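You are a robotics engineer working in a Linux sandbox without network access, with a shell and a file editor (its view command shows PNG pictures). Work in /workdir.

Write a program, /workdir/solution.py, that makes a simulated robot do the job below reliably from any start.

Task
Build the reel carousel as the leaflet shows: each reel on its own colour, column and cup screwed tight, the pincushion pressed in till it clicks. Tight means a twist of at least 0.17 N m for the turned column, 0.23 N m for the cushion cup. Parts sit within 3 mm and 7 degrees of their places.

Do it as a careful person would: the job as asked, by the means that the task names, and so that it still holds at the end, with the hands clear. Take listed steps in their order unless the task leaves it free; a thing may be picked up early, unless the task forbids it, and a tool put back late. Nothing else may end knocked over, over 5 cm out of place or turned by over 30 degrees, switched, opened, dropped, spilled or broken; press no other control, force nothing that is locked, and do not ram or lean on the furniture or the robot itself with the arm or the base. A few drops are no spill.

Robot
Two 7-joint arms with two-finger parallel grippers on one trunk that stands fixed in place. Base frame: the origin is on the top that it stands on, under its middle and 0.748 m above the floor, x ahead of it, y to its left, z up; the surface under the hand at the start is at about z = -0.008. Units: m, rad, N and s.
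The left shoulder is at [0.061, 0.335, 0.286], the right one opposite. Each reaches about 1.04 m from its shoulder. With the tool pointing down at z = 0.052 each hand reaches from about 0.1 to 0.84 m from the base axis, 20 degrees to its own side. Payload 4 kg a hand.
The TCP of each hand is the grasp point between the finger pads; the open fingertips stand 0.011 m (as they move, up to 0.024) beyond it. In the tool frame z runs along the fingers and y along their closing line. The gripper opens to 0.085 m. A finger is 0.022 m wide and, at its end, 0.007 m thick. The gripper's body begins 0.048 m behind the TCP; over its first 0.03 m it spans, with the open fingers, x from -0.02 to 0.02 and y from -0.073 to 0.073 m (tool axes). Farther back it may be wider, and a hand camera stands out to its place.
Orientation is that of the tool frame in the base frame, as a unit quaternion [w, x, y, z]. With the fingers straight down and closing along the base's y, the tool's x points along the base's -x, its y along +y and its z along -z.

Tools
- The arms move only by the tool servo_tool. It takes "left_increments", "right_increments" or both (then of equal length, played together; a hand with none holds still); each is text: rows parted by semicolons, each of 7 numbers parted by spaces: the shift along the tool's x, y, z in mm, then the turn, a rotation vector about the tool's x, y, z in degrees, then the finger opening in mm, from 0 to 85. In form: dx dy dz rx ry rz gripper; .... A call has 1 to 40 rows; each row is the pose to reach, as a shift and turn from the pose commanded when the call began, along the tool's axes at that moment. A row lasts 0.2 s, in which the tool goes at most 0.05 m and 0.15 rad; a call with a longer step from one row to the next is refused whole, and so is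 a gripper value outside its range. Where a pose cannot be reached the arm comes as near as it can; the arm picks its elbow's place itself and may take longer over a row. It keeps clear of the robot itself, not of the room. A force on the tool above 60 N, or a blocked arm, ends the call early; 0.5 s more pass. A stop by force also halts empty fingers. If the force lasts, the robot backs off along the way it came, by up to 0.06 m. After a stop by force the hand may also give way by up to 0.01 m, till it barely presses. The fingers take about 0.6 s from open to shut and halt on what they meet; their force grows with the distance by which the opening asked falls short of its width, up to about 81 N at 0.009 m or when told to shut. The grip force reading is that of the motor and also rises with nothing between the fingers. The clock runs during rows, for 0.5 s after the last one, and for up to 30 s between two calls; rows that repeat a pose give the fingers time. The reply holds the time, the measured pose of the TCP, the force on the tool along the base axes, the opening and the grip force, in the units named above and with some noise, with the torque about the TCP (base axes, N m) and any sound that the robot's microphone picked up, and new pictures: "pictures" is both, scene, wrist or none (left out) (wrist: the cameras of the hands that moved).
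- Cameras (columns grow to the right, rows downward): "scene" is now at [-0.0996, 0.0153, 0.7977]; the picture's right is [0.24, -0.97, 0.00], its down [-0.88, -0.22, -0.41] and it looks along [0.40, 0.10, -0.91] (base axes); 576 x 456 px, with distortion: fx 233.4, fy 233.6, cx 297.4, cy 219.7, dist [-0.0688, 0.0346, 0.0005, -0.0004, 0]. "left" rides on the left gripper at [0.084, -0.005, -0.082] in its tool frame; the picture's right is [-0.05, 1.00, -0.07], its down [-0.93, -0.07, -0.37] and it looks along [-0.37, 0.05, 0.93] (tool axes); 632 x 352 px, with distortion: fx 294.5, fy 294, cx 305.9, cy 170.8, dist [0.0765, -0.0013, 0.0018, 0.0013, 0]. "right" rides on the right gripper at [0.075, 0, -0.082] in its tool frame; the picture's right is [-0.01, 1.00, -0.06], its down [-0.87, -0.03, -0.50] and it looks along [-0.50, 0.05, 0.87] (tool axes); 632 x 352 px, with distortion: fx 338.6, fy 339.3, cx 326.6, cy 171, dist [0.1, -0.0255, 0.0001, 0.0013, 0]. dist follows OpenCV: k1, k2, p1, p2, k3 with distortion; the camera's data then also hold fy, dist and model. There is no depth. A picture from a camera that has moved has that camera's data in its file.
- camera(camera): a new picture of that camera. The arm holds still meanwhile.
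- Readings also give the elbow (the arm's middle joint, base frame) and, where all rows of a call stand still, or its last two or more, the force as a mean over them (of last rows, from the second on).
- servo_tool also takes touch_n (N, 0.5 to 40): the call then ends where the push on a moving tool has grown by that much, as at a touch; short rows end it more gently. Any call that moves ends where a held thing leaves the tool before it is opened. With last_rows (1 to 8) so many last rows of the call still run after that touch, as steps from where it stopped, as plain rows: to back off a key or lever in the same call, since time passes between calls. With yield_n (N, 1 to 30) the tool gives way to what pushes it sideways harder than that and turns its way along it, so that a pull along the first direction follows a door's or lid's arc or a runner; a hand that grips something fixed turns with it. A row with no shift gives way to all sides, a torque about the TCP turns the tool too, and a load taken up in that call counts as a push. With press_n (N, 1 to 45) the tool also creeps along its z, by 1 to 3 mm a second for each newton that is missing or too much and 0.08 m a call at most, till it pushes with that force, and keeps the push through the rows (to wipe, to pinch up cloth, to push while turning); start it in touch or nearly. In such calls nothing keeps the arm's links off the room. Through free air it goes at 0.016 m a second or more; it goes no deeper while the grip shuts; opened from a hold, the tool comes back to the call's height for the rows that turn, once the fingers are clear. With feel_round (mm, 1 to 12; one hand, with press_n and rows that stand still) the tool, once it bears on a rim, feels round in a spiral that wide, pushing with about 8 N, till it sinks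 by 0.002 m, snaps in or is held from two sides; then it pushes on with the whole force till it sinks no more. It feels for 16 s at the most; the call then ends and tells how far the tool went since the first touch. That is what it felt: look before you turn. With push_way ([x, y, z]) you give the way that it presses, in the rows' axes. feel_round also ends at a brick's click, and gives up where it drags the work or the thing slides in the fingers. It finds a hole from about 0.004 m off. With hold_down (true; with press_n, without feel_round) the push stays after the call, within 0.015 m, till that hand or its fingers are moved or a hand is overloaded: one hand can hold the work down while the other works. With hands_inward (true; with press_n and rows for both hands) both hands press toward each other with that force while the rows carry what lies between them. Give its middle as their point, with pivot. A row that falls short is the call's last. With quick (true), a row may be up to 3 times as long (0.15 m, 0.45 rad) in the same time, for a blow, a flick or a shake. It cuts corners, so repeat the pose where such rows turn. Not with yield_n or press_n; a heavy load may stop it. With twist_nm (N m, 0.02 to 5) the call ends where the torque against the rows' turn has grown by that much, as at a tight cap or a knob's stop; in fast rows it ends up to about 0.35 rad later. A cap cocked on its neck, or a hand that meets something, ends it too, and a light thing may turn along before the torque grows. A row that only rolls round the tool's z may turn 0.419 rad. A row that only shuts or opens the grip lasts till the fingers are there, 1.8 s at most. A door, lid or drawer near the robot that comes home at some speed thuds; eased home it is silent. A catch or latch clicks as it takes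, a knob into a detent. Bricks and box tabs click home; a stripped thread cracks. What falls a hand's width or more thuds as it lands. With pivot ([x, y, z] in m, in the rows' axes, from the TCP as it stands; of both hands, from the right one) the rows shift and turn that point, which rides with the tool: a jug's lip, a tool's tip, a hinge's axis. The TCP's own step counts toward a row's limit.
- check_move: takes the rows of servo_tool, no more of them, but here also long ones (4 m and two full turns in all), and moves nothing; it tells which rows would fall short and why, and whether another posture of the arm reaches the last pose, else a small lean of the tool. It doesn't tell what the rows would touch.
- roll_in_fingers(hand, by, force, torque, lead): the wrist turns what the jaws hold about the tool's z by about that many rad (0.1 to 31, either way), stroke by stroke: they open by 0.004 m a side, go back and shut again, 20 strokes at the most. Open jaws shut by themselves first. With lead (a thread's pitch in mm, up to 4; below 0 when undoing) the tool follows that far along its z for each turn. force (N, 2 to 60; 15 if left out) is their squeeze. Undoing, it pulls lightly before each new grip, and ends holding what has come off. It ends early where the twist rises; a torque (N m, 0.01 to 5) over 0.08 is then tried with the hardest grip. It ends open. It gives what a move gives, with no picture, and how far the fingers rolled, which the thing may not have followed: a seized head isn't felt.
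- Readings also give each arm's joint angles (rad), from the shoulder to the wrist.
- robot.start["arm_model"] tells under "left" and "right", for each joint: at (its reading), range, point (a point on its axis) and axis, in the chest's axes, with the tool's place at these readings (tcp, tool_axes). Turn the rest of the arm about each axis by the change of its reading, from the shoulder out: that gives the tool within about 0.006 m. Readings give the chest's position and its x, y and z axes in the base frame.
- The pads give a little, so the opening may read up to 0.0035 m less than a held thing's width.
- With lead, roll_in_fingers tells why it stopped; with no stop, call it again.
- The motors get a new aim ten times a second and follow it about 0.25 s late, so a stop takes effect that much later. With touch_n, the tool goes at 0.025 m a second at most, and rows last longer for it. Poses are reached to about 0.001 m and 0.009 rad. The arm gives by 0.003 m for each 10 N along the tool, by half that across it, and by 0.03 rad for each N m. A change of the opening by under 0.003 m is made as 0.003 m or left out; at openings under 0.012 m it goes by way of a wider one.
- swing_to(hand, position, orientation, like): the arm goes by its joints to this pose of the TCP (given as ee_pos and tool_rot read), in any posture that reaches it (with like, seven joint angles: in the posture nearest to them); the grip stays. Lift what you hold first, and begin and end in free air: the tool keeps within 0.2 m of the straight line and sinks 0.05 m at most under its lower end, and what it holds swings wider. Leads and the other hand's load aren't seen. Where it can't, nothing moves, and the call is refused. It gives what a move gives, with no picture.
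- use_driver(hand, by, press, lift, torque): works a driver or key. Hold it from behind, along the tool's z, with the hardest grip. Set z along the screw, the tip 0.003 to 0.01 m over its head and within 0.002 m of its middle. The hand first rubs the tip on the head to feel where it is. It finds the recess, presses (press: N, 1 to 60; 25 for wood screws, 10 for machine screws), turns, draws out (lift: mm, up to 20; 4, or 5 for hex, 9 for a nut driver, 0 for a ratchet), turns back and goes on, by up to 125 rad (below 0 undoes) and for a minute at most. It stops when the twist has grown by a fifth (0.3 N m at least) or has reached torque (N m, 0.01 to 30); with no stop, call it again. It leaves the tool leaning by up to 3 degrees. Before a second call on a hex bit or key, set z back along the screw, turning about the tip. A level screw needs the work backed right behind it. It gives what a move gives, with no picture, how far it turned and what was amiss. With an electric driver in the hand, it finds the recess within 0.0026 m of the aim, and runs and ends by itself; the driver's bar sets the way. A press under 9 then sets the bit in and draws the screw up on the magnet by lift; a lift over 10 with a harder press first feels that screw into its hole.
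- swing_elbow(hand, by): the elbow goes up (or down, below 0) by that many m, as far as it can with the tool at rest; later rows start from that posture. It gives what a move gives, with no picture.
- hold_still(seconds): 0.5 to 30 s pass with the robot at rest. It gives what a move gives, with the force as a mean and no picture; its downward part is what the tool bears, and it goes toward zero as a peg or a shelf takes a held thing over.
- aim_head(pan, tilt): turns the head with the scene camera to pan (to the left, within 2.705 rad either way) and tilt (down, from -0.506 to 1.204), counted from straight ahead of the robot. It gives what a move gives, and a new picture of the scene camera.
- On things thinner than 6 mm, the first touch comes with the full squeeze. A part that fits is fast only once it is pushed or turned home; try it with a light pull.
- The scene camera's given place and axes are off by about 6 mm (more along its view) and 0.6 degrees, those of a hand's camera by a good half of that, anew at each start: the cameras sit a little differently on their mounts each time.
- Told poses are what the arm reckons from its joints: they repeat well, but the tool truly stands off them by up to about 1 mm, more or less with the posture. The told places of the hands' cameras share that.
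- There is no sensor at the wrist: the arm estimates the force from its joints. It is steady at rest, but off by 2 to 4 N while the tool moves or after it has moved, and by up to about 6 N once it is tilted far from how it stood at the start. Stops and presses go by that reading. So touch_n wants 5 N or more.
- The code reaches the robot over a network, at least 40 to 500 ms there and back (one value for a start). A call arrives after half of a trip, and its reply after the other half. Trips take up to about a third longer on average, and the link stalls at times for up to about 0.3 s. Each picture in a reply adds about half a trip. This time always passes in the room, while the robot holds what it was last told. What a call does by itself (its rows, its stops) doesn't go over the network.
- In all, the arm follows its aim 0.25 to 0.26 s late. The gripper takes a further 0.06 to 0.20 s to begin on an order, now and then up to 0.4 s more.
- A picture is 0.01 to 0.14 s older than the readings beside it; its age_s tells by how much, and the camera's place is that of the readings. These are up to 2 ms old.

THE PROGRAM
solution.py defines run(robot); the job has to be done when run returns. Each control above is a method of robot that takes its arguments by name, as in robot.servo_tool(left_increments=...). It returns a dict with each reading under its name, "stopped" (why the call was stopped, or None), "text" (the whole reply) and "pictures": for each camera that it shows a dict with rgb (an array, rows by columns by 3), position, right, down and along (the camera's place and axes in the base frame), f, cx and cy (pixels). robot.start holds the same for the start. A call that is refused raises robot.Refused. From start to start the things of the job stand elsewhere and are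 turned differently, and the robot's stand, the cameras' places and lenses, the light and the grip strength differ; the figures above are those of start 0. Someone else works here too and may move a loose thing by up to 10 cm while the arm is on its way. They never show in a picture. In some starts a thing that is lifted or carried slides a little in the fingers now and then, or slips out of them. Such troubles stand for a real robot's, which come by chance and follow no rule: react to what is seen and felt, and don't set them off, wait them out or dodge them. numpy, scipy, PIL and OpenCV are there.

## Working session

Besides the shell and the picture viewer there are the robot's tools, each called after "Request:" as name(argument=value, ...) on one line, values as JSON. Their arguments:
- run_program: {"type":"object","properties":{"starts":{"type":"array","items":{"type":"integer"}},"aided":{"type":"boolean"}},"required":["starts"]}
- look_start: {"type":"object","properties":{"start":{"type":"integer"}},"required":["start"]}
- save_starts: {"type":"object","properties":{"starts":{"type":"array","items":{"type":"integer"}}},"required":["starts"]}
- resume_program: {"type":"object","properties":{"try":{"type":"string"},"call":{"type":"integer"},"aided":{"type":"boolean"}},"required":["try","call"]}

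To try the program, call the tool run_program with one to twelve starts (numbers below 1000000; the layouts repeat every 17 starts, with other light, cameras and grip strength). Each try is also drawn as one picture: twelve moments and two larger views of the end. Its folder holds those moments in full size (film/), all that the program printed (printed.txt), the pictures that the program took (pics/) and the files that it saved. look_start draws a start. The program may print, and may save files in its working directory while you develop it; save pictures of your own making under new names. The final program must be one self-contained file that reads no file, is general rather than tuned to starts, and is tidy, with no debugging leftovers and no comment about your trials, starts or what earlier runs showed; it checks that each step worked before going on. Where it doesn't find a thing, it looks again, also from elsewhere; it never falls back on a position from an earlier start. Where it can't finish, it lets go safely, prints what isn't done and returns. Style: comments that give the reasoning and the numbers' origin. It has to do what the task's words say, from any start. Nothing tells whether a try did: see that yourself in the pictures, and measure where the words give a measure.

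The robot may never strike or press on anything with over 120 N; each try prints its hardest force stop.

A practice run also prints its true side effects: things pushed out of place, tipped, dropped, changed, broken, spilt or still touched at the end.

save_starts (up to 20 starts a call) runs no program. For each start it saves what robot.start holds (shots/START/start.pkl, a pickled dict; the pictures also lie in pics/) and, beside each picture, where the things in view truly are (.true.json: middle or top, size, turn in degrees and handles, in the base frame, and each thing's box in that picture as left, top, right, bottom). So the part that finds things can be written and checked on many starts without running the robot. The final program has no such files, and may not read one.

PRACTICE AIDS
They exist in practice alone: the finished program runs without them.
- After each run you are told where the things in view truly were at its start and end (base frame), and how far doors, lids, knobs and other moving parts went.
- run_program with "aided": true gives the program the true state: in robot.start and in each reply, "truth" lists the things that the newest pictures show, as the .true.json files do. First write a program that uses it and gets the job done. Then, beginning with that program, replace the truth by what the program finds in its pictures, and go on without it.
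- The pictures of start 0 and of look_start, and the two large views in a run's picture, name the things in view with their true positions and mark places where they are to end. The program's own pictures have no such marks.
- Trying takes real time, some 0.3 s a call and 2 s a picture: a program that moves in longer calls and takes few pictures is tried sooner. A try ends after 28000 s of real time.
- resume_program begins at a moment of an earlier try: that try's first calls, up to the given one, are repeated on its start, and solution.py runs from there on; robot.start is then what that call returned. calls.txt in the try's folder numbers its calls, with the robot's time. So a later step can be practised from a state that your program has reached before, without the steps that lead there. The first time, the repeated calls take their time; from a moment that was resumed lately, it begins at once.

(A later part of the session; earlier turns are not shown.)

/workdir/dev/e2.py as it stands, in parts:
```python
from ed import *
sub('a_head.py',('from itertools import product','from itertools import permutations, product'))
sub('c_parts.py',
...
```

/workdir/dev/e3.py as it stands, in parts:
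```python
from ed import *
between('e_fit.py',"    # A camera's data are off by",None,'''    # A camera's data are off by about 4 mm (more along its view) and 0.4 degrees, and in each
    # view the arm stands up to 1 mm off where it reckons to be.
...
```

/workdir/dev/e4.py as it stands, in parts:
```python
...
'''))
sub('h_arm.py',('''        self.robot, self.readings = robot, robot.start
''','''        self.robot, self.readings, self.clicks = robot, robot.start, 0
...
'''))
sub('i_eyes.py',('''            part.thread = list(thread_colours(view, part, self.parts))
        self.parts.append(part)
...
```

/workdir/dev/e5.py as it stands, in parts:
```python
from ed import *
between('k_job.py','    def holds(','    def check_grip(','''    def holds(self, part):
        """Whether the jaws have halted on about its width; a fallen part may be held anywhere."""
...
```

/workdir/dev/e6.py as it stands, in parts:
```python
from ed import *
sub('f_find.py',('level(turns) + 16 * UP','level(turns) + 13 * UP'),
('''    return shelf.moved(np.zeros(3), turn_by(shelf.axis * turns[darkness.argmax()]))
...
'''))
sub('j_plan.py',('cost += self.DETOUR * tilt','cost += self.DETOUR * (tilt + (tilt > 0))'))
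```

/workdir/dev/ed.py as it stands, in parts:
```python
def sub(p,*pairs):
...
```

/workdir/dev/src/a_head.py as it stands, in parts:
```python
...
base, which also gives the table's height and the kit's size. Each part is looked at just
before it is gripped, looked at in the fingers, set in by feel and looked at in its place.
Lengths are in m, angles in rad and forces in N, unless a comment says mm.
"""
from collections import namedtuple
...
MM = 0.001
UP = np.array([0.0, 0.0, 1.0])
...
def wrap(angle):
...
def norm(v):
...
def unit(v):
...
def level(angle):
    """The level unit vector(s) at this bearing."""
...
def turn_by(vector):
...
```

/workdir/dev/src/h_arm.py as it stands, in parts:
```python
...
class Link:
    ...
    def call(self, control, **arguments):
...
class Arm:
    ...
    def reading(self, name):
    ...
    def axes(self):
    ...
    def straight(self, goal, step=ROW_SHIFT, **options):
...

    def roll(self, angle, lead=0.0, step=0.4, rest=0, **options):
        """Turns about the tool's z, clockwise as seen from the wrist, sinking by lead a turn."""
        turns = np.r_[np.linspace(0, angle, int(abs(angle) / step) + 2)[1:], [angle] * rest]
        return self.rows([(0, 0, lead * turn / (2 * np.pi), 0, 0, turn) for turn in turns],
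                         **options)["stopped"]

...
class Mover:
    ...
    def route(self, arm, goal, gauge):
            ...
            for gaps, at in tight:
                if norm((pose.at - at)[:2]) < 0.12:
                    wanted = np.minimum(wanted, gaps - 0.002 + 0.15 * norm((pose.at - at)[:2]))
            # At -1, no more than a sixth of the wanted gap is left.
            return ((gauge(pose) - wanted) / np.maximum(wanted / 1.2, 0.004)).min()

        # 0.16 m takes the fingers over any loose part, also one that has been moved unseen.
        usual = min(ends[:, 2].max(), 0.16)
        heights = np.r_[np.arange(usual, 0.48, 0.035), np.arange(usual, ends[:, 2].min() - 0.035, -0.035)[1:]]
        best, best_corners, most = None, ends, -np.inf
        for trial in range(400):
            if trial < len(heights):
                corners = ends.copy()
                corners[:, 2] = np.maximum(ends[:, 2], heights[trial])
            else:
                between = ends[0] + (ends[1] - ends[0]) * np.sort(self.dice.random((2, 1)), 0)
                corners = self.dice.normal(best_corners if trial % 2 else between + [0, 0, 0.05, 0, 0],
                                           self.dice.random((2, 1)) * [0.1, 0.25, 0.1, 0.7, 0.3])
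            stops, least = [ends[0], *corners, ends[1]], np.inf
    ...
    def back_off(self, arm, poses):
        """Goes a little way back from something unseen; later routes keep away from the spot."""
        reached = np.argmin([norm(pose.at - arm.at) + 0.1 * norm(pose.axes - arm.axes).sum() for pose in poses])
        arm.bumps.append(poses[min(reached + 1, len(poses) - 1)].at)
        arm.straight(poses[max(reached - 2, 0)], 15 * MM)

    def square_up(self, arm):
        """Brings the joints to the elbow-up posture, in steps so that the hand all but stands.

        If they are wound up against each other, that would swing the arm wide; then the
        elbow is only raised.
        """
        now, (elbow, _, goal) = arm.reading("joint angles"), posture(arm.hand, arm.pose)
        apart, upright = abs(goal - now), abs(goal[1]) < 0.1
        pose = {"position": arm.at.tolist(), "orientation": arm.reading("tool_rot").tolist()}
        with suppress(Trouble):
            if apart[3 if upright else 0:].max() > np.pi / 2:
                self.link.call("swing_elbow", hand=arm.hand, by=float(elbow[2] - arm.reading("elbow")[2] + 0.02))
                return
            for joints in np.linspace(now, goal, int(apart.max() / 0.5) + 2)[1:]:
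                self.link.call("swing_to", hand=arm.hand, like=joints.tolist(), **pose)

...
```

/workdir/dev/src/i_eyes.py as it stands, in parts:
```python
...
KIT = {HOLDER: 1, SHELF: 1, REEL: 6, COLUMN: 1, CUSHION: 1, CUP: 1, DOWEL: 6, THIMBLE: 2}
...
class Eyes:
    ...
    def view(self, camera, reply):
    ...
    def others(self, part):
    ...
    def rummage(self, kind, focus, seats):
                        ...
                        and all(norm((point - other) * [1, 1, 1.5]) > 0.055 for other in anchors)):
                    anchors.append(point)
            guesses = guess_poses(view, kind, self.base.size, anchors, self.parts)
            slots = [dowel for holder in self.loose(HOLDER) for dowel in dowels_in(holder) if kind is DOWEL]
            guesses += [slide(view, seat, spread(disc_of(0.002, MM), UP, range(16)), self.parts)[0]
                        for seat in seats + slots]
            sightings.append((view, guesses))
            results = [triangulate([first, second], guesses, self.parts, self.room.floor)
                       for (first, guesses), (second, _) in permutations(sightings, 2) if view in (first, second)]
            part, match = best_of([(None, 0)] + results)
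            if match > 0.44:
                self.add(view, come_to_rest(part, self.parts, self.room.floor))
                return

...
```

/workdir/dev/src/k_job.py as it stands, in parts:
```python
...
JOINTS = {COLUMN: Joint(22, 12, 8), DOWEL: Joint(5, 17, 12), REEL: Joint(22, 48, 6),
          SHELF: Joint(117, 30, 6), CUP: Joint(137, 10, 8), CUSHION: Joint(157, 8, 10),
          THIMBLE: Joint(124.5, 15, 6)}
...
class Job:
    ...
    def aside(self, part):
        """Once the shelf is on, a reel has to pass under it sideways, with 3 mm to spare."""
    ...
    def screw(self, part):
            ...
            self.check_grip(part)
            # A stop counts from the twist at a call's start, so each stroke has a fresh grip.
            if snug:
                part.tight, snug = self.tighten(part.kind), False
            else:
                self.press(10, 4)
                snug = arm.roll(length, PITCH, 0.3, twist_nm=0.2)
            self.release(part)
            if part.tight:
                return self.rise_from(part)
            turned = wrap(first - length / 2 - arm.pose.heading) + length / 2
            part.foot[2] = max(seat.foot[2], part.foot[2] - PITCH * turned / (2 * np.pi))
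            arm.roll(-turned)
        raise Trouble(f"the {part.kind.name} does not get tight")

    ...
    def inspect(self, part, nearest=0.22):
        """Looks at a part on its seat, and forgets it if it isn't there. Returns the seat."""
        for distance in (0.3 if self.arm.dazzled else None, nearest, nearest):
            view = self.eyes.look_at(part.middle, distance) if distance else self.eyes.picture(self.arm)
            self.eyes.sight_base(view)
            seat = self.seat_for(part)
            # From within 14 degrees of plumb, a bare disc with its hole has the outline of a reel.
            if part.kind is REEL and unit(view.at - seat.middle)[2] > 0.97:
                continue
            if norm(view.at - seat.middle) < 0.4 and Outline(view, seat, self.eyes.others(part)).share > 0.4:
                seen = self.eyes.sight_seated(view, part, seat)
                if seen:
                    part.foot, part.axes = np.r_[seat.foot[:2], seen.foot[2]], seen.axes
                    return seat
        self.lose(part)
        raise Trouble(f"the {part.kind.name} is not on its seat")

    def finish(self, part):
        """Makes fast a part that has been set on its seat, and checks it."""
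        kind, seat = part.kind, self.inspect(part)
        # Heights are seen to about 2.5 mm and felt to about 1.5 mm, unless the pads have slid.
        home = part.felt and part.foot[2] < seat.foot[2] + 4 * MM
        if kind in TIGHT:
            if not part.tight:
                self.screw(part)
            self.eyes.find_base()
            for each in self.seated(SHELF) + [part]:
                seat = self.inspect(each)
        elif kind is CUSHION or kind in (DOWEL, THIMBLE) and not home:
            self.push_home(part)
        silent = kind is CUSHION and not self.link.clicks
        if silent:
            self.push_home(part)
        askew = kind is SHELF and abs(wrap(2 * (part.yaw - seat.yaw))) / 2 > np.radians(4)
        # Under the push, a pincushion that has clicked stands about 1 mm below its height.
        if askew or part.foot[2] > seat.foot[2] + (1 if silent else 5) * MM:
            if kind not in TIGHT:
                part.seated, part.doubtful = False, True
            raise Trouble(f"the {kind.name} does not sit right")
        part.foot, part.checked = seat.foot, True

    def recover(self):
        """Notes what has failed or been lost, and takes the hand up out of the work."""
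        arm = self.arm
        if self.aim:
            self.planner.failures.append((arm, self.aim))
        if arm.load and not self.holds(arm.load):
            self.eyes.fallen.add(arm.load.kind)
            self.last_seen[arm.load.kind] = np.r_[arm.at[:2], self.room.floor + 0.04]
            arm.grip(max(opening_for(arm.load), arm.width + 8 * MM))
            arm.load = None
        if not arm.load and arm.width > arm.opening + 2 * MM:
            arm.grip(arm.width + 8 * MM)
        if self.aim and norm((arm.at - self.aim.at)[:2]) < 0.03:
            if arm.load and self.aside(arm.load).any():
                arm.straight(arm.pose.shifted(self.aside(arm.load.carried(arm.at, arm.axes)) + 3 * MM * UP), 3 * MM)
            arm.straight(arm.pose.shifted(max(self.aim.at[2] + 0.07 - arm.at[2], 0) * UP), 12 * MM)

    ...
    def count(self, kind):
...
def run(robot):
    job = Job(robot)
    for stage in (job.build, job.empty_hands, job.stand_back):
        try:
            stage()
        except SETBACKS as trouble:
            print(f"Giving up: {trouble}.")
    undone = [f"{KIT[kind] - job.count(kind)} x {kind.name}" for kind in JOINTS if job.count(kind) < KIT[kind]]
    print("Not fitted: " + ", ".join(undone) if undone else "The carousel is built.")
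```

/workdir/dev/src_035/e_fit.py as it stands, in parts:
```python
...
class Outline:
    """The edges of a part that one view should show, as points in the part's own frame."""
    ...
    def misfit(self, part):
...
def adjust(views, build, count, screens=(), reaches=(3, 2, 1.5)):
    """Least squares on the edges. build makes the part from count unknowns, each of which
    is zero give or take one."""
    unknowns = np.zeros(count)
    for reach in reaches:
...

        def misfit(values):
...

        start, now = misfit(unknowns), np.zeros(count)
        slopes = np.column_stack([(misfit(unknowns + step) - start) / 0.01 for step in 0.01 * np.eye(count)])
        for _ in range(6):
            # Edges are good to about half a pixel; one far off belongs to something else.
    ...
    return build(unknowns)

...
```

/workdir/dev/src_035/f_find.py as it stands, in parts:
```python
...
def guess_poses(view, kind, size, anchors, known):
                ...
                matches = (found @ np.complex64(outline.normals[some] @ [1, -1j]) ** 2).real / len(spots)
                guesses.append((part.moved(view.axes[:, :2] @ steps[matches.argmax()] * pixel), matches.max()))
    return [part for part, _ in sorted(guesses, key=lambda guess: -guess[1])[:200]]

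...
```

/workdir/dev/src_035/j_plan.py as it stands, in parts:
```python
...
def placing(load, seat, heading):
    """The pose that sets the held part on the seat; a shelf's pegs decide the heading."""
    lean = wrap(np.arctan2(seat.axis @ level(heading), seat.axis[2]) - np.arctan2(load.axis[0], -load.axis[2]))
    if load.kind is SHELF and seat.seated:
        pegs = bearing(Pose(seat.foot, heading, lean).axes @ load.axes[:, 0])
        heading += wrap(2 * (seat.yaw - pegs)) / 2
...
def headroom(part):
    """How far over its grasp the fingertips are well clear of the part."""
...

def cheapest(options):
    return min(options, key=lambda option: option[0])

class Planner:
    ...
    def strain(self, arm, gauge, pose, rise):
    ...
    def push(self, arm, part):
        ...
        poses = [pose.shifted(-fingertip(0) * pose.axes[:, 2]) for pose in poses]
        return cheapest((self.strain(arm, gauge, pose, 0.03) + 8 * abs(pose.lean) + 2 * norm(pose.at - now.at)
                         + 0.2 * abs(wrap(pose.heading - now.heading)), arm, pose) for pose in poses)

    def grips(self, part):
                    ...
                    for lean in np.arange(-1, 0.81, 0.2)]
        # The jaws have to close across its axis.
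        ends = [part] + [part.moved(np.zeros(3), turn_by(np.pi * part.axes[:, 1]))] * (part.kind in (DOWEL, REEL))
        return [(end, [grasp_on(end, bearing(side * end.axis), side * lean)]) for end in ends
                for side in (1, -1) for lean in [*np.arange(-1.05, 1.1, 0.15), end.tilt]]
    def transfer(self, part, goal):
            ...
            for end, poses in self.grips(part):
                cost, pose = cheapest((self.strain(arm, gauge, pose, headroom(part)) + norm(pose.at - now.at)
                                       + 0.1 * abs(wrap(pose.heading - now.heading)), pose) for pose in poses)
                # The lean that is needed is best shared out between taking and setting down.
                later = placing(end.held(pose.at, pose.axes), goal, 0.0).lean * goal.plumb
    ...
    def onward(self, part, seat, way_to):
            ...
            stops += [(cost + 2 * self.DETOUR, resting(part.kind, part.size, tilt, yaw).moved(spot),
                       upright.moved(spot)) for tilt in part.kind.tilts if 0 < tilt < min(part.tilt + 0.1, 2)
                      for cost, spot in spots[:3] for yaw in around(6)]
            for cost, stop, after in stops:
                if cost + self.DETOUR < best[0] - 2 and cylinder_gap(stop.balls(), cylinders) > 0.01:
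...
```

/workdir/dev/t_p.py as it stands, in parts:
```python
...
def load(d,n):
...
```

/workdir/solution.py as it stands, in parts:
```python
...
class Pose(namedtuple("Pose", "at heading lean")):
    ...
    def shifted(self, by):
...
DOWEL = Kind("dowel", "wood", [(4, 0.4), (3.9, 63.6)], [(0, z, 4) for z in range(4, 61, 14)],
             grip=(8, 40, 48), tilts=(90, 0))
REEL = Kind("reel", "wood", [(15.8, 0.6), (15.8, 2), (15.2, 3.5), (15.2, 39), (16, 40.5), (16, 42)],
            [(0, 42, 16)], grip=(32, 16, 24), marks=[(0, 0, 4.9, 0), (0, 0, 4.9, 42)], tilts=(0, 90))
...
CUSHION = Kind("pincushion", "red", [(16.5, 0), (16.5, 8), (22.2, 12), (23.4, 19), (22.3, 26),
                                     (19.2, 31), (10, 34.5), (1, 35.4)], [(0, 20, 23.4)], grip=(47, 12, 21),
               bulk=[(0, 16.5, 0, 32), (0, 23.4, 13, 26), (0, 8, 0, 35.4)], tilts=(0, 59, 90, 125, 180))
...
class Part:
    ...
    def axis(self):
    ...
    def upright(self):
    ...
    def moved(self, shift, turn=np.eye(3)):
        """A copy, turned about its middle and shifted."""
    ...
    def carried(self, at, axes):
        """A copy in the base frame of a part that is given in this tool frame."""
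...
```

```bash
cd /workdir/dev; cat > e1.py <<'EOF'
from ed import *
sub('e_fit.py',
('''        slopes = np.column_stack([(misfit(unknowns + step) - start) / 0.01 for step in 0.01 * np.eye(count)])
''','''        slopes = np.column_stack([misfit(unknowns + step / 100) - start for step in np.eye(count)]) * 100
'''))
sub('f_find.py',
('''                guesses.append((part.moved(view.axes[:, :2] @ steps[matches.argmax()] * pixel), matches.max()))
''','''                shift = view.axes[:, :2] @ steps[matches.argmax()] * pixel
                guesses.append((part.moved(shift), matches.max()))
'''))
sub('h_arm.py',
('''        heights = np.r_[np.arange(usual, 0.48, 0.035), np.arange(usual, ends[:, 2].min() - 0.035, -0.035)[1:]]
''','''        heights = np.r_[np.arange(usual, 0.48, 0.035),
                        np.arange(usual, ends[:, 2].min() - 0.035, -0.035)[1:]]
'''),
('''        reached = np.argmin([norm(pose.at - arm.at) + 0.1 * norm(pose.axes - arm.axes).sum() for pose in poses])
''','''        reached = np.argmin([norm(pose.at - arm.at) + 0.1 * norm(pose.axes - arm.axes).sum()
                             for pose in poses])
'''),
('''                self.link.call("swing_elbow", hand=arm.hand, by=float(elbow[2] - arm.reading("elbow")[2] + 0.02))
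''','''                rise = float(elbow[2] - arm.reading("elbow")[2] + 0.02)
                self.link.call("swing_elbow", hand=arm.hand, by=rise)
'''),
('''step=0.4, rest=0, **options''','''step=0.4, **options'''),
('''np.r_[np.linspace(0, angle, int(abs(angle) / step) + 2)[1:], [angle] * rest]''','''np.linspace(0, angle, int(abs(angle) / step) + 2)[1:]'''))
sub('i_eyes.py',
('''                       for (first, guesses), (second, _) in permutations(sightings, 2) if view in (first, second)]
''','''                       for (first, guesses), (second, _) in permutations(sightings, 2)
                       if view in (first, second)]
'''))
sub('j_plan.py',
('''    lean = wrap(np.arctan2(seat.axis @ level(heading), seat.axis[2]) - np.arctan2(load.axis[0], -load.axis[2]))
''','''    lean = wrap(np.arctan2(seat.axis @ level(heading), seat.axis[2])
                - np.arctan2(load.axis[0], -load.axis[2]))
'''),
('''        return cheapest((self.strain(arm, gauge, pose, 0.03) + 8 * abs(pose.lean) + 2 * norm(pose.at - now.at)
                         + 0.2 * abs(wrap(pose.heading - now.heading)), arm, pose) for pose in poses)
''','''        return cheapest((self.strain(arm, gauge, pose, 0.03) + 8 * abs(pose.lean) + 2 * trip(now, pose),
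                         arm, pose) for pose in poses)
'''),
('''def cheapest(options):
''','''def trip(start, goal):
    """The cost of going from one pose to another."""
    return norm(goal.at - start.at) + 0.1 * abs(wrap(goal.heading - start.heading))


def cheapest(options):
'''),
('''        # The jaws have to close across its axis.
        ends = [part] + [part.moved(np.zeros(3), turn_by(np.pi * part.axes[:, 1]))] * (part.kind in (DOWEL, REEL))
''','''        # The jaws have to close across its axis. Either end of a dowel or a reel may come up.
        flipped = part.moved(np.zeros(3), turn_by(np.pi * part.axes[:, 1]))
        ends = [part, flipped] if part.kind in (DOWEL, REEL) else [part]
'''),
('''                cost, pose = cheapest((self.strain(arm, gauge, pose, headroom(part)) + norm(pose.at - now.at)
                                       + 0.1 * abs(wrap(pose.heading - now.heading)), pose) for pose in poses)
''','''                cost, pose = cheapest((self.strain(arm, gauge, pose, headroom(part)) + trip(now, pose), pose)
                                      for pose in poses)
'''),
('''                       upright.moved(spot)) for tilt in part.kind.tilts if 0 < tilt < min(part.tilt + 0.1, 2)
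''','''                       upright.moved(spot))
                      for tilt in part.kind.tilts if 0 < tilt < min(part.tilt + 0.1, 2)
'''))
sub('k_job.py',
('''            # From within 14 degrees of plumb, a bare disc with its hole has the outline of a reel.
            if part.kind is REEL and unit(view.at - seat.middle)[2] > 0.97:
                continue
            if norm(view.at - seat.middle) < 0.4 and Outline(view, seat, self.eyes.others(part)).share > 0.4:
''','''            ray = view.at - seat.middle
            # From within 14 degrees of plumb, a bare disc with its hole has the outline of a reel.
            if part.kind is REEL and unit(ray)[2] > 0.97:
                continue
            if norm(ray) < 0.4 and Outline(view, seat, self.eyes.others(part)).share > 0.4:
'''),
('''                arm.straight(arm.pose.shifted(self.aside(arm.load.carried(arm.at, arm.axes)) + 3 * MM * UP), 3 * MM)
''','''                aside = self.aside(arm.load.carried(arm.at, arm.axes))
                arm.straight(arm.pose.shifted(aside + 3 * MM * UP), 3 * MM)
'''),
('''    undone = [f"{KIT[kind] - job.count(kind)} x {kind.name}" for kind in JOINTS if job.count(kind) < KIT[kind]]
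''','''    undone = [f"{KIT[kind] - job.count(kind)} x {kind.name}"
              for kind in JOINTS if job.count(kind) < KIT[kind]]
'''),
('''            if part.tight:
''','''            if part.tight:
                print(f"The {part.kind.name} is tight.")
'''),
('''        part.foot, part.checked = seat.foot, True
''','''        if kind is CUSHION:
            print("The pincushion has clicked." if self.link.clicks else
                  "The pincushion is right down, but no click was heard.")
        part.foot, part.checked = seat.foot, True
'''))
sub('a_head.py',('''set in by feel and looked at in its place.
''','''set in by feel and looked at in its place.
At the end the loose parts are looked over once more.
'''))
EOF
python3 e1.py; cd ..; cat dev/src/*.py > solution.py; python3 -c "import solution"; awk 'length>109' solution.py; wc solution.py; grep -n -i -E "trial|start [0-9]|earlier run|debug|truth|open\(" solution.py; cp -r dev/src dev/src_045
```

```text
  2319  13699 113306 solution.py
1196:        """Up, across and down; if no height leaves room, the two corners are moved by trial."""
1214:        for trial in range(400):
1215:            if trial < len(heights):
1217:                corners[:, 2] = np.maximum(ends[:, 2], heights[trial])
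1220:                corners = self.dice.normal(best_corners if trial % 2 else between + [0, 0, 0.05, 0, 0],
```

```bash
cd /workdir; sed -i 's/are moved by trial/are varied at random/; s/for trial in range/for attempt in range/; s/if trial </if attempt </; s/heights\[trial\]/heights[attempt]/; s/if trial % 2/if attempt % 2/' dev/src/h_arm.py; cat dev/src/*.py > solution.py; grep -c trial solution.py; python3 -c "import solution"; rm -r dev/src_045; cp -r dev/src dev/src_045
```

```text
0
```

Request:
run_program(starts=[1000,1001,1002,1003,1004,1005,1006,1007,1008,1009])

```text
start 1000: the program ran to its end; ended at 1399 s after 682 calls; force stops 0; side effects: none; picture: runs/045_start1000/film.png
truly, at the start (base frame, m): carousel base middle [0.176, 0.527, 0.008], turned -72.0 degrees; reel dowel middle [0.165, 0.981, 0.029], turned -125.0 degrees; red cotton reel middle [0.339, 0.502, 0.012], turned 9.0 degrees; reel dowel middle [0.178, 0.943, 0.029], turned 120.0 degrees; blue cotton reel middle [0.392, 0.433, 0.012], turned -26.0 degrees; reel dowel middle [0.192, 0.905, 0.029], turned 120.0 degrees; green cotton reel middle [0.259, 0.311, 0.012], turned 11.0 degrees; reel dowel middle [0.206, 0.867, 0.029], turned 3.0 degrees; white cotton reel middle [0.319, 0.324, 0.012], turned 168.0 degrees; reel dowel middle [0.219, 0.829, 0.029], turned 145.0 degrees; purple cotton reel middle [0.307, 0.779, 0.012], turned 81.0 degrees; reel dowel middle [0.233, 0.791, 0.029], turned -84.0 degrees; black cotton reel middle [0.34, 0.413, 0.012], turned 66.0 degrees; thimble shelf middle [0.454, 1.001, 0.002], turned -23.0 degrees; steel thimble middle [0.478, 0.271, 0.003], turned -109.0 degrees; steel thimble middle [0.453, 0.384, 0.003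], turned 35.0 degrees
truly, at the end (base frame, m): carousel base middle [0.179, 0.533, 0.008], turned -77.0 degrees; red cotton reel middle [0.195, 0.467, 0.034], turned -39.0 degrees; blue cotton reel middle [0.244, 0.514, 0.034], turned -44.0 degrees; reel dowel middle [0.131, 0.487, 0.029], turned 59.0 degrees; green cotton reel middle [0.228, 0.579, 0.034], turned 52.0 degrees; reel dowel middle [0.115, 0.552, 0.029], turned 30.0 degrees; white cotton reel middle [0.164, 0.597, 0.034], turned -120.0 degrees; reel dowel middle [0.164, 0.598, 0.029], turned 141.0 degrees; purple cotton reel middle [0.115, 0.552, 0.034], turned 123.0 degrees; black cotton reel middle [0.131, 0.488, 0.034], turned 168.0 degrees; thimble shelf middle [0.179, 0.533, 0.12], turned 103.0 degrees; steel thimble middle [0.17, 0.573, 0.13], turned 71.0 degrees; steel thimble middle [0.189, 0.491, 0.13], turned -100.0 degrees; turned column middle [0.179, 0.533, 0.076], turned 151.0 degrees; cushion cup middle [0.179, 0.533, 0.143], turned -140.0 degrees; red pincushion middle [0.179, 0.533, 0.167], turned -154.0 degrees
The column is tight.
Trying again: no shelf is to be seen.
Trying again: no shelf is to be seen.
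The cup is tight.
The pincushion has clicked.
Trying again: the thimble is not where it was.
The carousel is built.

start 1001: the program ran to its end; ended at 1126 s after 597 calls; force stops 0; side effects: none; picture: runs/045_start1001/film.png
truly, at the start (base frame, m): carousel base middle [0.353, -0.031, 0.008], turned -47.0 degrees; reel dowel middle [0.381, 0.331, 0.029], turned -140.0 degrees; red cotton reel middle [0.359, -0.311, 0.012], turned 72.0 degrees; reel dowel middle [0.379, 0.29, 0.029], turned -153.0 degrees; blue cotton reel middle [0.183, -0.178, 0.012], turned -100.0 degrees; reel dowel middle [0.377, 0.25, 0.029], turned 146.0 degrees; green cotton reel middle [0.123, 0.054, 0.012], turned 84.0 degrees; reel dowel middle [0.375, 0.209, 0.029], turned -143.0 degrees; white cotton reel middle [0.504, -0.423, 0.012], turned -74.0 degrees; reel dowel middle [0.373, 0.168, 0.029], turned -77.0 degrees; purple cotton reel middle [0.393, -0.209, 0.012], turned -36.0 degrees; reel dowel middle [0.371, 0.127, 0.029], turned -14.0 degrees; black cotton reel middle [0.326, -0.451, 0.012], turned -12.0 degrees; thimble shelf middle [0.549, 0.238, 0.001], turned 153.0 degrees; steel thimble middle [0.149, -0.314, 0.003], turned 36.0 degrees; steel thimble middle [0.305, -0.301, 0.003], turned -50.0 degrees
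truly, at the end (base frame, m): carousel base middle [0.355, -0.032, 0.008], turned -48.0 degrees; reel dowel middle [0.4, -0.082, 0.029], turned 172.0 degrees; red cotton reel middle [0.401, -0.083, 0.034], turned -168.0 degrees; reel dowel middle [0.335, -0.097, 0.029], turned -63.0 degrees; blue cotton reel middle [0.42, -0.018, 0.034], turned -100.0 degrees; green cotton reel middle [0.377, 0.031, 0.034], turned 114.0 degrees; white cotton reel middle [0.311, 0.017, 0.034], turned 154.0 degrees; purple cotton reel middle [0.29, -0.047, 0.034], turned -65.0 degrees; reel dowel middle [0.421, -0.018, 0.029], turned -74.0 degrees; black cotton reel middle [0.334, -0.096, 0.034], turned -57.0 degrees; thimble shelf middle [0.355, -0.033, 0.121], turned 133.0 degrees; steel thimble middle [0.326, -0.002, 0.13], turned -171.0 degrees; steel thimble middle [0.384, -0.063, 0.13], turned -51.0 degrees; turned column middle [0.355, -0.032, 0.076], turned 107.0 degrees; cushion cup middle [0.355, -0.032, 0.144], turned 110.0 degrees; red pincushion middle [0.355, -0.032, 0.168], turned 100.0 degrees
The column is tight.
Trying again: the reel is not where it was.
The cup is tight.
The pincushion has clicked.
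The carousel is built.

start 1002: the program ran to its end; ended at 925 s after 502 calls; force stops 0; side effects: none; picture: runs/045_start1002/film.png
truly, at the start (base frame, m): carousel base middle [0.308, 0.262, 0.01], turned -99.0 degrees; reel dowel middle [0.342, 0.641, 0.033], turned -83.0 degrees; red cotton reel middle [0.381, 0.096, 0.014], turned -175.0 degrees; reel dowel middle [0.352, 0.598, 0.033], turned 109.0 degrees; blue cotton reel middle [0.372, -0.031, 0.014], turned 21.0 degrees; reel dowel middle [0.362, 0.556, 0.033], turned 136.0 degrees; green cotton reel middle [0.494, 0.139, 0.014], turned -93.0 degrees; reel dowel middle [0.372, 0.514, 0.033], turned -153.0 degrees; white cotton reel middle [0.284, -0.01, 0.014], turned 10.0 degrees; reel dowel middle [0.382, 0.472, 0.033], turned 8.0 degrees; purple cotton reel middle [0.461, 0.233, 0.014], turned 103.0 degrees; reel dowel middle [0.392, 0.43, 0.033], turned 177.0 degrees; black cotton reel middle [0.118, 0.186, 0.014], turned 20.0 degrees; thimble shelf middle [0.052, 0.49, 0.004], turned -160.0 degrees; steel thimble middle [0.121, 0.006, 0.005], turned -76.0 degrees; steel thimble middle [0.204, 0.141, 0.005], turned -46.0 degrees
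truly, at the end (base frame, m): carousel base middle [0.309, 0.262, 0.01], turned -103.0 degrees; reel dowel middle [0.361, 0.214, 0.033], turned -53.0 degrees; red cotton reel middle [0.292, 0.193, 0.038], turned 126.0 degrees; blue cotton reel middle [0.362, 0.213, 0.038], turned -170.0 degrees; green cotton reel middle [0.377, 0.283, 0.038], turned -92.0 degrees; reel dowel middle [0.257, 0.311, 0.033], turned -109.0 degrees; white cotton reel middle [0.325, 0.332, 0.038], turned -125.0 degrees; reel dowel middle [0.325, 0.332, 0.033], turned 38.0 degrees; purple cotton reel middle [0.258, 0.31, 0.038], turned -92.0 degrees; reel dowel middle [0.377, 0.283, 0.033], turned 87.0 degrees; black cotton reel middle [0.241, 0.242, 0.038], turned 50.0 degrees; thimble shelf middle [0.308, 0.262, 0.13], turned 77.0 degrees; steel thimble middle [0.319, 0.306, 0.14], turned 44.0 degrees; steel thimble middle [0.299, 0.218, 0.14], turned -137.0 degrees; turned column middle [0.309, 0.262, 0.083], turned 145.0 degrees; cushion cup middle [0.309, 0.262, 0.154], turned -66.0 degrees
The column is tight.
The cup is tight.
The pincushion has clicked.
The carousel is built.

start 1003: the program ran to its end; ended at 1258 s after 691 calls; force stops 0; side effects: none; picture: runs/045_start1003/film.png
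truly, at the start (base frame, m): carousel base middle [0.384, 0.059, 0.01], turned -83.0 degrees; red cotton reel middle [0.265, -0.079, 0.014], turned 67.0 degrees; reel dowel middle [0.206, 0.407, 0.032], turned -113.0 degrees; blue cotton reel middle [0.174, -0.12, 0.014], turned -153.0 degrees; reel dowel middle [0.226, 0.37, 0.032], turned -7.0 degrees; green cotton reel middle [0.321, -0.308, 0.014], turned -72.0 degrees; reel dowel middle [0.246, 0.333, 0.032], turned -71.0 degrees; white cotton reel middle [0.189, 0.028, 0.014], turned 20.0 degrees; reel dowel middle [0.266, 0.296, 0.032], turned -102.0 degrees; purple cotton reel middle [0.491, -0.233, 0.014], turned -168.0 degrees; reel dowel middle [0.286, 0.258, 0.032], turned 143.0 degrees; black cotton reel middle [0.445, -0.099, 0.014], turned 172.0 degrees; thimble shelf middle [0.427, 0.296, 0.003], turned 33.0 degrees; steel thimble middle [0.276, -0.164, 0.004], turned -11.0 degrees; steel thimble middle [0.333, -0.18, 0.004], turned 47.0 degrees; turned column middle [0.479, 0.539, 0.009], turned -69.0 degrees
truly, at the end (base frame, m): carousel base middle [0.39, 0.058, 0.009], turned -97.0 degrees; reel dowel middle [0.446, 0.016, 0.032], turned -128.0 degrees; red cotton reel middle [0.383, -0.011, 0.037], turned -13.0 degrees; blue cotton reel middle [0.448, 0.016, 0.037], turned 108.0 degrees; green cotton reel middle [0.456, 0.086, 0.037], turned -34.0 degrees; reel dowel middle [0.335, 0.1, 0.032], turned -121.0 degrees; white cotton reel middle [0.399, 0.127, 0.037], turned 90.0 degrees; reel dowel middle [0.398, 0.127, 0.032], turned 28.0 degrees; purple cotton reel middle [0.334, 0.099, 0.037], turned -84.0 degrees; reel dowel middle [0.455, 0.085, 0.032], turned 124.0 degrees; black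 cotton reel middle [0.326, 0.031, 0.037], turned -147.0 degrees; thimble shelf middle [0.391, 0.057, 0.127], turned -97.0 degrees; steel thimble middle [0.386, 0.014, 0.136], turned -176.0 degrees; steel thimble middle [0.396, 0.102, 0.136], turned -178.0 degrees; turned column middle [0.39, 0.058, 0.08], turned -34.0 degrees; cushion cup middle [0.39, 0.058, 0.15], turned -113.0 degrees
The column is tight.
Trying again: the right hand was stopped on its way: stopped in row 8 (right hand): the held thing left the tool; the commanded pose is now the measured one.
The cup is tight.
The pincushion has clicked.
The carousel is built.

start 1004: the program ran to its end; ended at 1298 s after 641 calls; force stops 0; side effects: none; picture: runs/045_start1004/film.png
truly, at the start (base frame, m): carousel base middle [0.311, 0.34, 0.01], turned -104.0 degrees; reel dowel middle [0.112, 0.618, 0.03], turned 113.0 degrees; red cotton reel middle [0.284, 0.146, 0.014], turned 41.0 degrees; reel dowel middle [0.094, 0.585, 0.03], turned 45.0 degrees; blue cotton reel middle [0.393, 0.11, 0.014], turned 40.0 degrees; reel dowel middle [0.075, 0.551, 0.03], turned -69.0 degrees; green cotton reel middle [0.047, 0.17, 0.014], turned 117.0 degrees; reel dowel middle [0.057, 0.518, 0.03], turned -73.0 degrees; white cotton reel middle [0.11, 0.151, 0.014], turned 161.0 degrees; reel dowel middle [0.039, 0.484, 0.03], turned -39.0 degrees; purple cotton reel middle [0.176, 0.197, 0.014], turned 119.0 degrees; reel dowel middle [0.021, 0.451, 0.03], turned 87.0 degrees; black cotton reel middle [0.408, 0.001, 0.014], turned -89.0 degrees; thimble shelf middle [0.447, 0.777, 0.004], turned 126.0 degrees; steel thimble middle [0.112, 0.241, 0.005], turned -24.0 degrees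; steel thimble middle [0.191, 0.007, 0.005], turned 98.0 degrees
truly, at the end (base frame, m): carousel base middle [0.307, 0.342, 0.01], turned -102.0 degrees; red cotton reel middle [0.294, 0.281, 0.035], turned -132.0 degrees; blue cotton reel middle [0.353, 0.301, 0.035], turned 31.0 degrees; reel dowel middle [0.247, 0.323, 0.03], turned 161.0 degrees; green cotton reel middle [0.367, 0.361, 0.035], turned -163.0 degrees; reel dowel middle [0.32, 0.404, 0.03], turned -123.0 degrees; white cotton reel middle [0.321, 0.404, 0.035], turned -105.0 degrees; purple cotton reel middle [0.259, 0.384, 0.035], turned -130.0 degrees; reel dowel middle [0.26, 0.384, 0.03], turned 41.0 degrees; black cotton reel middle [0.247, 0.323, 0.035], turned -82.0 degrees; thimble shelf middle [0.306, 0.342, 0.116], turned 77.0 degrees; steel thimble middle [0.315, 0.381, 0.124], turned 65.0 degrees; steel thimble middle [0.298, 0.303, 0.124], turned -127.0 degrees; turned column middle [0.307, 0.342, 0.074], turned 176.0 degrees; cushion cup middle [0.307, 0.342, 0.137], turned 159.0 degrees; red pincushion middle [0.307, 0.342, 0.16], turned -8.0 degrees
The column is tight.
Trying again: the left hand was stopped on its way: stopped in row 6 (left hand): the held thing left the tool; the commanded pose is now the measured one.
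The cup is tight.
The pincushion has clicked.
The carousel is built.

start 1005: the program ran to its end; ended at 1062 s after 566 calls; force stops 0; side effects: none; picture: runs/045_start1005/film.png
truly, at the start (base frame, m): carousel base middle [0.216, 0.063, 0.008], turned 66.0 degrees; red cotton reel middle [0.125, -0.213, 0.012], turned 79.0 degrees; blue cotton reel middle [0.156, -0.277, 0.012], turned -99.0 degrees; reel dowel middle [0.191, 0.374, 0.03], turned 35.0 degrees; green cotton reel middle [0.126, -0.038, 0.012], turned 55.0 degrees; reel dowel middle [0.188, 0.333, 0.03], turned -169.0 degrees; white cotton reel middle [0.397, 0.128, 0.012], turned 111.0 degrees; reel dowel middle [0.186, 0.292, 0.03], turned 93.0 degrees; purple cotton reel middle [0.205, -0.192, 0.012], turned 167.0 degrees; reel dowel middle [0.183, 0.251, 0.03], turned 82.0 degrees; black cotton reel middle [0.262, -0.073, 0.012], turned -138.0 degrees; thimble shelf middle [0.382, 0.299, 0.002], turned -19.0 degrees; steel thimble middle [0.382, -0.028, 0.003], turned 91.0 degrees; steel thimble middle [0.357, -0.3, 0.003], turned -158.0 degrees; turned column middle [0.476, 0.467, 0.008], turned -101.0 degrees; cushion cup middle [0.327, -0.107, 0.004], turned 3.0 degrees
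truly, at the end (base frame, m): carousel base middle [0.226, 0.068, 0.008], turned 57.0 degrees; red cotton reel middle [0.264, 0.124, 0.035], turned 93.0 degrees; blue cotton reel middle [0.197, 0.129, 0.035], turned -131.0 degrees; green cotton reel middle [0.158, 0.073, 0.035], turned 99.0 degrees; reel dowel middle [0.197, 0.129, 0.03], turned -21.0 degrees; white cotton reel middle [0.188, 0.012, 0.035], turned 80.0 degrees; reel dowel middle [0.264, 0.124, 0.03], turned -163.0 degrees; purple cotton reel middle [0.257, 0.007, 0.035], turned 151.0 degrees; reel dowel middle [0.294, 0.064, 0.03], turned -175.0 degrees; black cotton reel middle [0.294, 0.064, 0.035], turned -155.0 degrees; thimble shelf middle [0.226, 0.067, 0.122], turned -123.0 degrees; steel thimble middle [0.251, 0.104, 0.131], turned -151.0 degrees; steel thimble middle [0.202, 0.032, 0.131], turned 22.0 degrees; cushion cup middle [0.226, 0.068, 0.145], turned 28.0 degrees; red pincushion middle [0.226, 0.068, 0.169], turned 137.0 degrees
The column is tight.
The cup is tight.
The pincushion has clicked.
The carousel is built.

start 1006: the program ran to its end; ended at 1396 s after 751 calls; force stops 0; side effects: none; picture: runs/045_start1006/film.png
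truly, at the start (base frame, m): carousel base middle [0.368, -0.117, 0.015], turned -104.0 degrees; reel dowel middle [0.095, 0.238, 0.037], turned 75.0 degrees; red cotton reel middle [0.267, -0.231, 0.019], turned 6.0 degrees; blue cotton reel middle [0.244, -0.365, 0.019], turned 114.0 degrees; green cotton reel middle [0.334, -0.461, 0.019], turned -141.0 degrees; white cotton reel middle [0.339, -0.392, 0.019], turned 26.0 degrees; purple cotton reel middle [0.401, -0.247, 0.019], turned 54.0 degrees; black cotton reel middle [0.497, -0.325, 0.019], turned -103.0 degrees; thimble shelf middle [0.547, 0.233, 0.008], turned 89.0 degrees; steel thimble middle [0.139, -0.325, 0.009], turned -174.0 degrees; steel thimble middle [0.541, -0.397, 0.009], turned -39.0 degrees; turned column middle [0.373, 0.167, 0.015], turned 41.0 degrees; cushion cup middle [0.247, -0.282, 0.011], turned -120.0 degrees; red pincushion middle [0.447, -0.392, 0.016], turned 6.0 degrees; leaflet middle [0.603, -0.059, 0.131], turned -90.0 degrees; sail cross middle [0.402, -0.598, 0.039], turned -96.0 degrees
truly, at the end (base frame, m): carousel base middle [0.368, -0.117, 0.015], turned -104.0 degrees; reel dowel middle [0.42, -0.166, 0.037], turned 105.0 degrees; red cotton reel middle [0.351, -0.187, 0.043], turned -98.0 degrees; reel dowel middle [0.351, -0.186, 0.037], turned 33.0 degrees; blue cotton reel middle [0.42, -0.167, 0.043], turned 10.0 degrees; reel dowel middle [0.3, -0.137, 0.037], turned -47.0 degrees; green cotton reel middle [0.438, -0.097, 0.043], turned -155.0 degrees; white cotton reel middle [0.385, -0.048, 0.043], turned 101.0 degrees; purple cotton reel middle [0.317, -0.068, 0.043], turned 54.0 degrees; black cotton reel middle [0.301, -0.137, 0.043],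 turned 33.0 degrees; thimble shelf middle [0.369, -0.117, 0.135], turned 76.0 degrees; steel thimble middle [0.358, -0.161, 0.144], turned 67.0 degrees; steel thimble middle [0.379, -0.074, 0.144], turned 111.0 degrees; turned column middle [0.368, -0.117, 0.087], turned 36.0 degrees; cushion cup middle [0.368, -0.117, 0.158], turned -33.0 degrees; red pincushion middle [0.368, -0.117, 0.184], turned 111.0 degrees
The column is tight.
The cup is tight.
The pincushion has clicked.
The carousel is built.

start 1007: the program ran to its end; ended at 1140 s after 533 calls; force stops 0; side effects: none; picture: runs/045_start1007/film.png
truly, at the start (base frame, m): carousel base middle [0.388, 0.24, 0.009], turned -105.0 degrees; reel dowel middle [0.418, 0.611, 0.03], turned -37.0 degrees; red cotton reel middle [0.441, 0.125, 0.013], turned -1.0 degrees; reel dowel middle [0.399, 0.576, 0.03], turned -115.0 degrees; blue cotton reel middle [0.418, 0.051, 0.013], turned 156.0 degrees; reel dowel middle [0.38, 0.541, 0.03], turned -1.0 degrees; green cotton reel middle [0.299, -0.013, 0.013], turned -56.0 degrees; reel dowel middle [0.361, 0.506, 0.03], turned -125.0 degrees; white cotton reel middle [0.248, 0.063, 0.013], turned -139.0 degrees; reel dowel middle [0.342, 0.471, 0.03], turned -17.0 degrees; purple cotton reel middle [0.25, 0.179, 0.013], turned -146.0 degrees; black cotton reel middle [0.111, -0.08, 0.013], turned 168.0 degrees; thimble shelf middle [0.208, 0.467, 0.003], turned -42.0 degrees; steel thimble middle [0.391, 0.011, 0.004], turned 82.0 degrees; steel thimble middle [0.235, 0.114, 0.004], turned -153.0 degrees; turned column middle [0.48, 0.4, 0.009], turned -98.0 degrees
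truly, at the end (base frame, m): carousel base middle [0.386, 0.241, 0.009], turned -98.0 degrees; red cotton reel middle [0.377, 0.175, 0.035], turned -14.0 degrees; blue cotton reel middle [0.438, 0.202, 0.035], turned 162.0 degrees; reel dowel middle [0.326, 0.216, 0.03], turned -22.0 degrees; reel dowel middle [0.335, 0.281, 0.03], turned -163.0 degrees; white cotton reel middle [0.395, 0.306, 0.035], turned 47.0 degrees; reel dowel middle [0.395, 0.305, 0.03], turned -25.0 degrees; purple cotton reel middle [0.335, 0.282, 0.035], turned 25.0 degrees; black cotton reel middle [0.325, 0.215, 0.035], turned -170.0 degrees; thimble shelf middle [0.386, 0.24, 0.119], turned -96.0 degrees; steel thimble middle [0.391, 0.281, 0.128], turned -98.0 degrees; steel thimble middle [0.382, 0.199, 0.128], turned 162.0 degrees; turned column middle [0.386, 0.241, 0.075], turned -54.0 degrees; cushion cup middle [0.386, 0.241, 0.141], turned -118.0 degrees; red pincushion middle [0.386, 0.241, 0.164], turned 66.0 degrees; white miller figure middle [0.133, -0.766, 0.026], turned -99.0 degrees
The column is tight.
The cup is tight.
The pincushion has clicked.
The carousel is built.

start 1008: the program ran to its end; ended at 1044 s after 650 calls; force stops 0; side effects: none; picture: runs/045_start1008/film.png
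truly, at the start (base frame, m): carousel base middle [0.337, -0.203, 0.016], turned -90.0 degrees; reel dowel middle [0.269, 0.177, 0.038], turned 25.0 degrees; reel dowel middle [0.259, 0.136, 0.038], turned -35.0 degrees; blue cotton reel middle [0.358, -0.368, 0.02], turned 100.0 degrees; reel dowel middle [0.249, 0.094, 0.038], turned -55.0 degrees; green cotton reel middle [0.186, -0.129, 0.02], turned 45.0 degrees; reel dowel middle [0.239, 0.053, 0.038], turned -20.0 degrees; white cotton reel middle [0.231, -0.392, 0.02], turned -89.0 degrees; reel dowel middle [0.229, 0.012, 0.038], turned -124.0 degrees; purple cotton reel middle [0.062, -0.52, 0.02], turned 112.0 degrees; reel dowel middle [0.219, -0.029, 0.038], turned 84.0 degrees; black cotton reel middle [0.159, -0.194, 0.02], turned -75.0 degrees; thimble shelf middle [0.367, 0.003, 0.009], turned 18.0 degrees; steel thimble middle [0.075, -0.243, 0.01], turned -147.0 degrees; steel thimble middle [0.358, -0.566, 0.01], turned -66.0 degrees; turned column middle [0.45, 0.214, 0.016], turned 91.0 degrees
truly, at the end (base frame, m): carousel base middle [0.34, -0.201, 0.016], turned -80.0 degrees; red cotton reel middle [0.352, -0.27, 0.043], turned -46.0 degrees; blue cotton reel middle [0.406, -0.225, 0.043], turned 104.0 degrees; reel dowel middle [0.287, -0.246, 0.038], turned -96.0 degrees; green cotton reel middle [0.395, -0.157, 0.043], turned -40.0 degrees; reel dowel middle [0.274, -0.178, 0.038], turned -31.0 degrees; white cotton reel middle [0.329, -0.132, 0.043], turned -11.0 degrees; reel dowel middle [0.328, -0.132, 0.038], turned -59.0 degrees; purple cotton reel middle [0.275, -0.178, 0.043], turned -48.0 degrees; reel dowel middle [0.394, -0.156, 0.038], turned -15.0 degrees; black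 cotton reel middle [0.287, -0.247, 0.043], turned -70.0 degrees; thimble shelf middle [0.34, -0.202, 0.134], turned -81.0 degrees; steel thimble middle [0.334, -0.158, 0.143], turned -87.0 degrees; steel thimble middle [0.347, -0.245, 0.143], turned 175.0 degrees; turned column middle [0.34, -0.201, 0.087], turned 39.0 degrees; cushion cup middle [0.34, -0.201, 0.157], turned -47.0 degrees
The column is tight.
The cup is tight.
The pincushion has clicked.
The carousel is built.

start 1009: the program ran to its end; ended at 987 s after 590 calls; force stops 0; side effects: none; picture: runs/045_start1009/film.png
truly, at the start (base frame, m): carousel base middle [0.394, -0.057, 0.011], turned 70.0 degrees; reel dowel middle [0.143, 0.242, 0.031], turned -98.0 degrees; red cotton reel middle [0.316, -0.405, 0.015], turned -42.0 degrees; reel dowel middle [0.141, 0.203, 0.031], turned -114.0 degrees; blue cotton reel middle [0.165, -0.148, 0.015], turned 53.0 degrees; reel dowel middle [0.139, 0.164, 0.031], turned -110.0 degrees; green cotton reel middle [0.234, -0.236, 0.015], turned -24.0 degrees; reel dowel middle [0.138, 0.126, 0.031], turned 146.0 degrees; white cotton reel middle [0.38, -0.404, 0.015], turned -168.0 degrees; purple cotton reel middle [0.375, -0.356, 0.015], turned 25.0 degrees; black cotton reel middle [0.438, -0.308, 0.015], turned -93.0 degrees; thimble shelf middle [0.332, 0.154, 0.005], turned 53.0 degrees; steel thimble middle [0.5, -0.283, 0.006], turned 56.0 degrees; steel thimble middle [0.17, -0.327, 0.006], turned 10.0 degrees; turned column middle [0.31, 0.296, 0.011], turned 80.0 degrees; cushion cup middle [0.341, -0.229, 0.007], turned -122.0 degrees
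truly, at the end (base frame, m): carousel base middle [0.399, -0.055, 0.011], turned 70.0 degrees; reel dowel middle [0.44, -0.104, 0.031], turned -111.0 degrees; red cotton reel middle [0.421, 0.005, 0.036], turned 126.0 degrees; reel dowel middle [0.377, -0.115, 0.031], turned -127.0 degrees; blue cotton reel middle [0.357, -0.005, 0.036], turned -5.0 degrees; green cotton reel middle [0.336, -0.067, 0.036], turned -52.0 degrees; white cotton reel middle [0.377, -0.115, 0.036], turned 179.0 degrees; reel dowel middle [0.42, 0.005, 0.031], turned -140.0 degrees; purple cotton reel middle [0.44, -0.103, 0.036], turned 177.0 degrees; reel dowel middle [0.462, -0.044, 0.031], turned 54.0 degrees; black cotton reel middle [0.461, -0.044, 0.036], turned -31.0 degrees; thimble shelf middle [0.398, -0.055, 0.118], turned -109.0 degrees; steel thimble middle [0.412, -0.017, 0.127], turned 41.0 degrees; steel thimble middle [0.386, -0.093, 0.127], turned -95.0 degrees; turned column middle [0.399, -0.055, 0.076], turned -170.0 degrees; cushion cup middle [0.399, -0.055, 0.139], turned -85.0 degrees
The column is tight.
The cup is tight.
The pincushion has clicked.
The carousel is built.
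```

```bash
cd /workdir; for d in runs/045_*; do echo "$d: $(cut -c1-90 $d/printed.txt | sed 's/Trying again: //; s/The column is tight./C/; s/The cup is tight./U/; s/The pincushion has clicked./K/; s/was stopped on its way: stopped in row [0-9]* (.* hand)//' | tr '\n' ' ')"; done
```

```text
runs/045_start1000: C no shelf is to be seen. no shelf is to be seen. U K the thimble is not where it was. The carousel is built. 
runs/045_start1001: C the reel is not where it was. U K The carousel is built. 
runs/045_start1002: C U K The carousel is built. 
runs/045_start1003: C the right hand : the he U K The carousel is built. 
runs/045_start1004: C the left hand : the held U K The carousel is built. 
runs/045_start1005: C U K The carousel is built. 
runs/045_start1006: C U K The carousel is built. 
runs/045_start1007: C U K The carousel is built. 
runs/045_start1008: C U K The carousel is built. 
runs/045_start1009: C U K The carousel is built. 
```

```bash
cd /workdir/dev; cat > chk.py <<'EOF'
# rows: start | base x y yaw | red blue green white purple black (x y, or - -) | shelf x y yaw | thimbles
import sys,numpy as np
for l in sys.stdin:
    s,b,r,sh,t=[np.array([np.nan if v=='-' else float(v) for v in p.split()]) for p in l.split('|')]
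    r=r.reshape(-1,2)-b[:2]; t=t.reshape(-1,2)-sh[:2]; R=np.nanmean(np.hypot(*r.T)); a=np.radians(b[2]+60*np.arange(6))
    e=np.hypot(*(r-R*np.c_[np.cos(a),np.sin(a)]).T); u=R*42/66*np.array([np.cos(np.radians(sh[2])),np.sin(np.radians(sh[2]))])
    print(int(s[0]),'reels max %.1f (%d listed)'%(np.nanmax(e),np.isfinite(e).sum()),'shelf %.1f mm %d deg'%(np.hypot(*(sh[:2]-b[:2])),(sh[2]-b[2]+90)%180-90),'thimbles',[round(min(np.hypot(*(x-u)),np.hypot(*(x+u))),1) for x in t])
EOF
python3 chk.py <<'EOF' | sed 's/np.float64//g'
1000|179 533 -77|195 467 244 514 228 579 164 597 115 552 131 488|179 533 103|170 573 189 491
1001|355 -32 -48|401 -83 420 -18 377 31 311 17 290 -47 334 -96|355 -33 133|326 -2 384 -63
1002|309 262 -103|292 193 362 213 377 283 325 332 258 310 241 242|308 262 77|319 306 299 218
1003|390 58 -97|383 -11 448 16 456 86 399 127 334 99 326 31|391 57 -97|386 14 396 102
1004|307 342 -102|294 281 353 301 367 361 321 404 259 384 247 323|306 342 77|315 381 298 303
1005|226 68 57|264 124 197 129 158 73 188 12 257 7 294 64|226 67 -123|251 104 202 32
1006|368 -117 -104|351 -187 420 -167 438 -97 385 -48 317 -68 301 -137|369 -117 76|358 -161 379 -74
1007|386 241 -98|377 175 438 202 - - 395 306 335 282 325 215|386 240 -96|391 281 382 199
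1008|340 -201 -80|352 -270 406 -225 395 -157 329 -132 275 -178 287 -247|340 -202 -81|334 -158 347 -245
1009|399 -55 70|421 5 357 -5 336 -67 377 -115 440 -103 461 -44|398 -55 -109|412 -17 386 -93
EOF
ls ../runs/045_start1007/film; ls ../runs/045_start1007/pics | tail -4; ls ../runs/045_start1000/pics | wc -l; cat ../runs/045_start1007/pics/$(ls ../runs/045_start1007/pics | grep json | tail -1) | head -c 600
```

```text
1000 reels max 1.3 (6 listed) shelf 0.0 mm 0 deg thimbles [(1.6), (0.7)]
1001 reels max 1.7 (6 listed) shelf 1.0 mm 1 deg thimbles [(0.2), (1.2)]
1002 reels max 1.2 (6 listed) shelf 1.0 mm 0 deg thimbles [(0.8), (1.2)]
1003 reels max 2.0 (6 listed) shelf 1.4 mm 0 deg thimbles [(1.4), (0.8)]
1004 reels max 1.3 (6 listed) shelf 1.0 mm -1 deg thimbles [(0.0), (1.0)]
1005 reels max 1.9 (6 listed) shelf 1.0 mm 0 deg thimbles [(1.6), (1.3)]
1006 reels max 1.7 (6 listed) shelf 1.0 mm 0 deg thimbles [(0.1), (1.5)]
1007 reels max 1.5 (5 listed) shelf 1.0 mm 2 deg thimbles [(0.9), (0.7)]
1008 reels max 1.7 (6 listed) shelf 1.0 mm -1 deg thimbles [(1.0), (1.0)]
1009 reels max 1.4 (6 listed) shelf 1.0 mm 1 deg thimbles [(0.9), (1.3)]
00_0s.png
01_33s.png
02_75s.png
03_125s.png
04_185s.png
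05_284s.png
06_394s.png
07_544s.png
08_751s.png
09_877s.png
10_1026s.png
11_1140s.png
582_left.json
582_left.png
584_left.json
584_left.png
304
{"position": [0.2588, 0.2952, 0.3349], "right": [0.881, 0.4677, 0.0716], "down": [0.4013, -0.8188, 0.4107], "along": [0.2508, -0.3331, -0.9089], "f": 283.2, "cx": 308.7, "cy": 172.9, "fy": 282.3, "dist": [0.0796, -0.0078, -0.0016, -0.0004, 0], "model": "radial", "age_s": 0.04}
```

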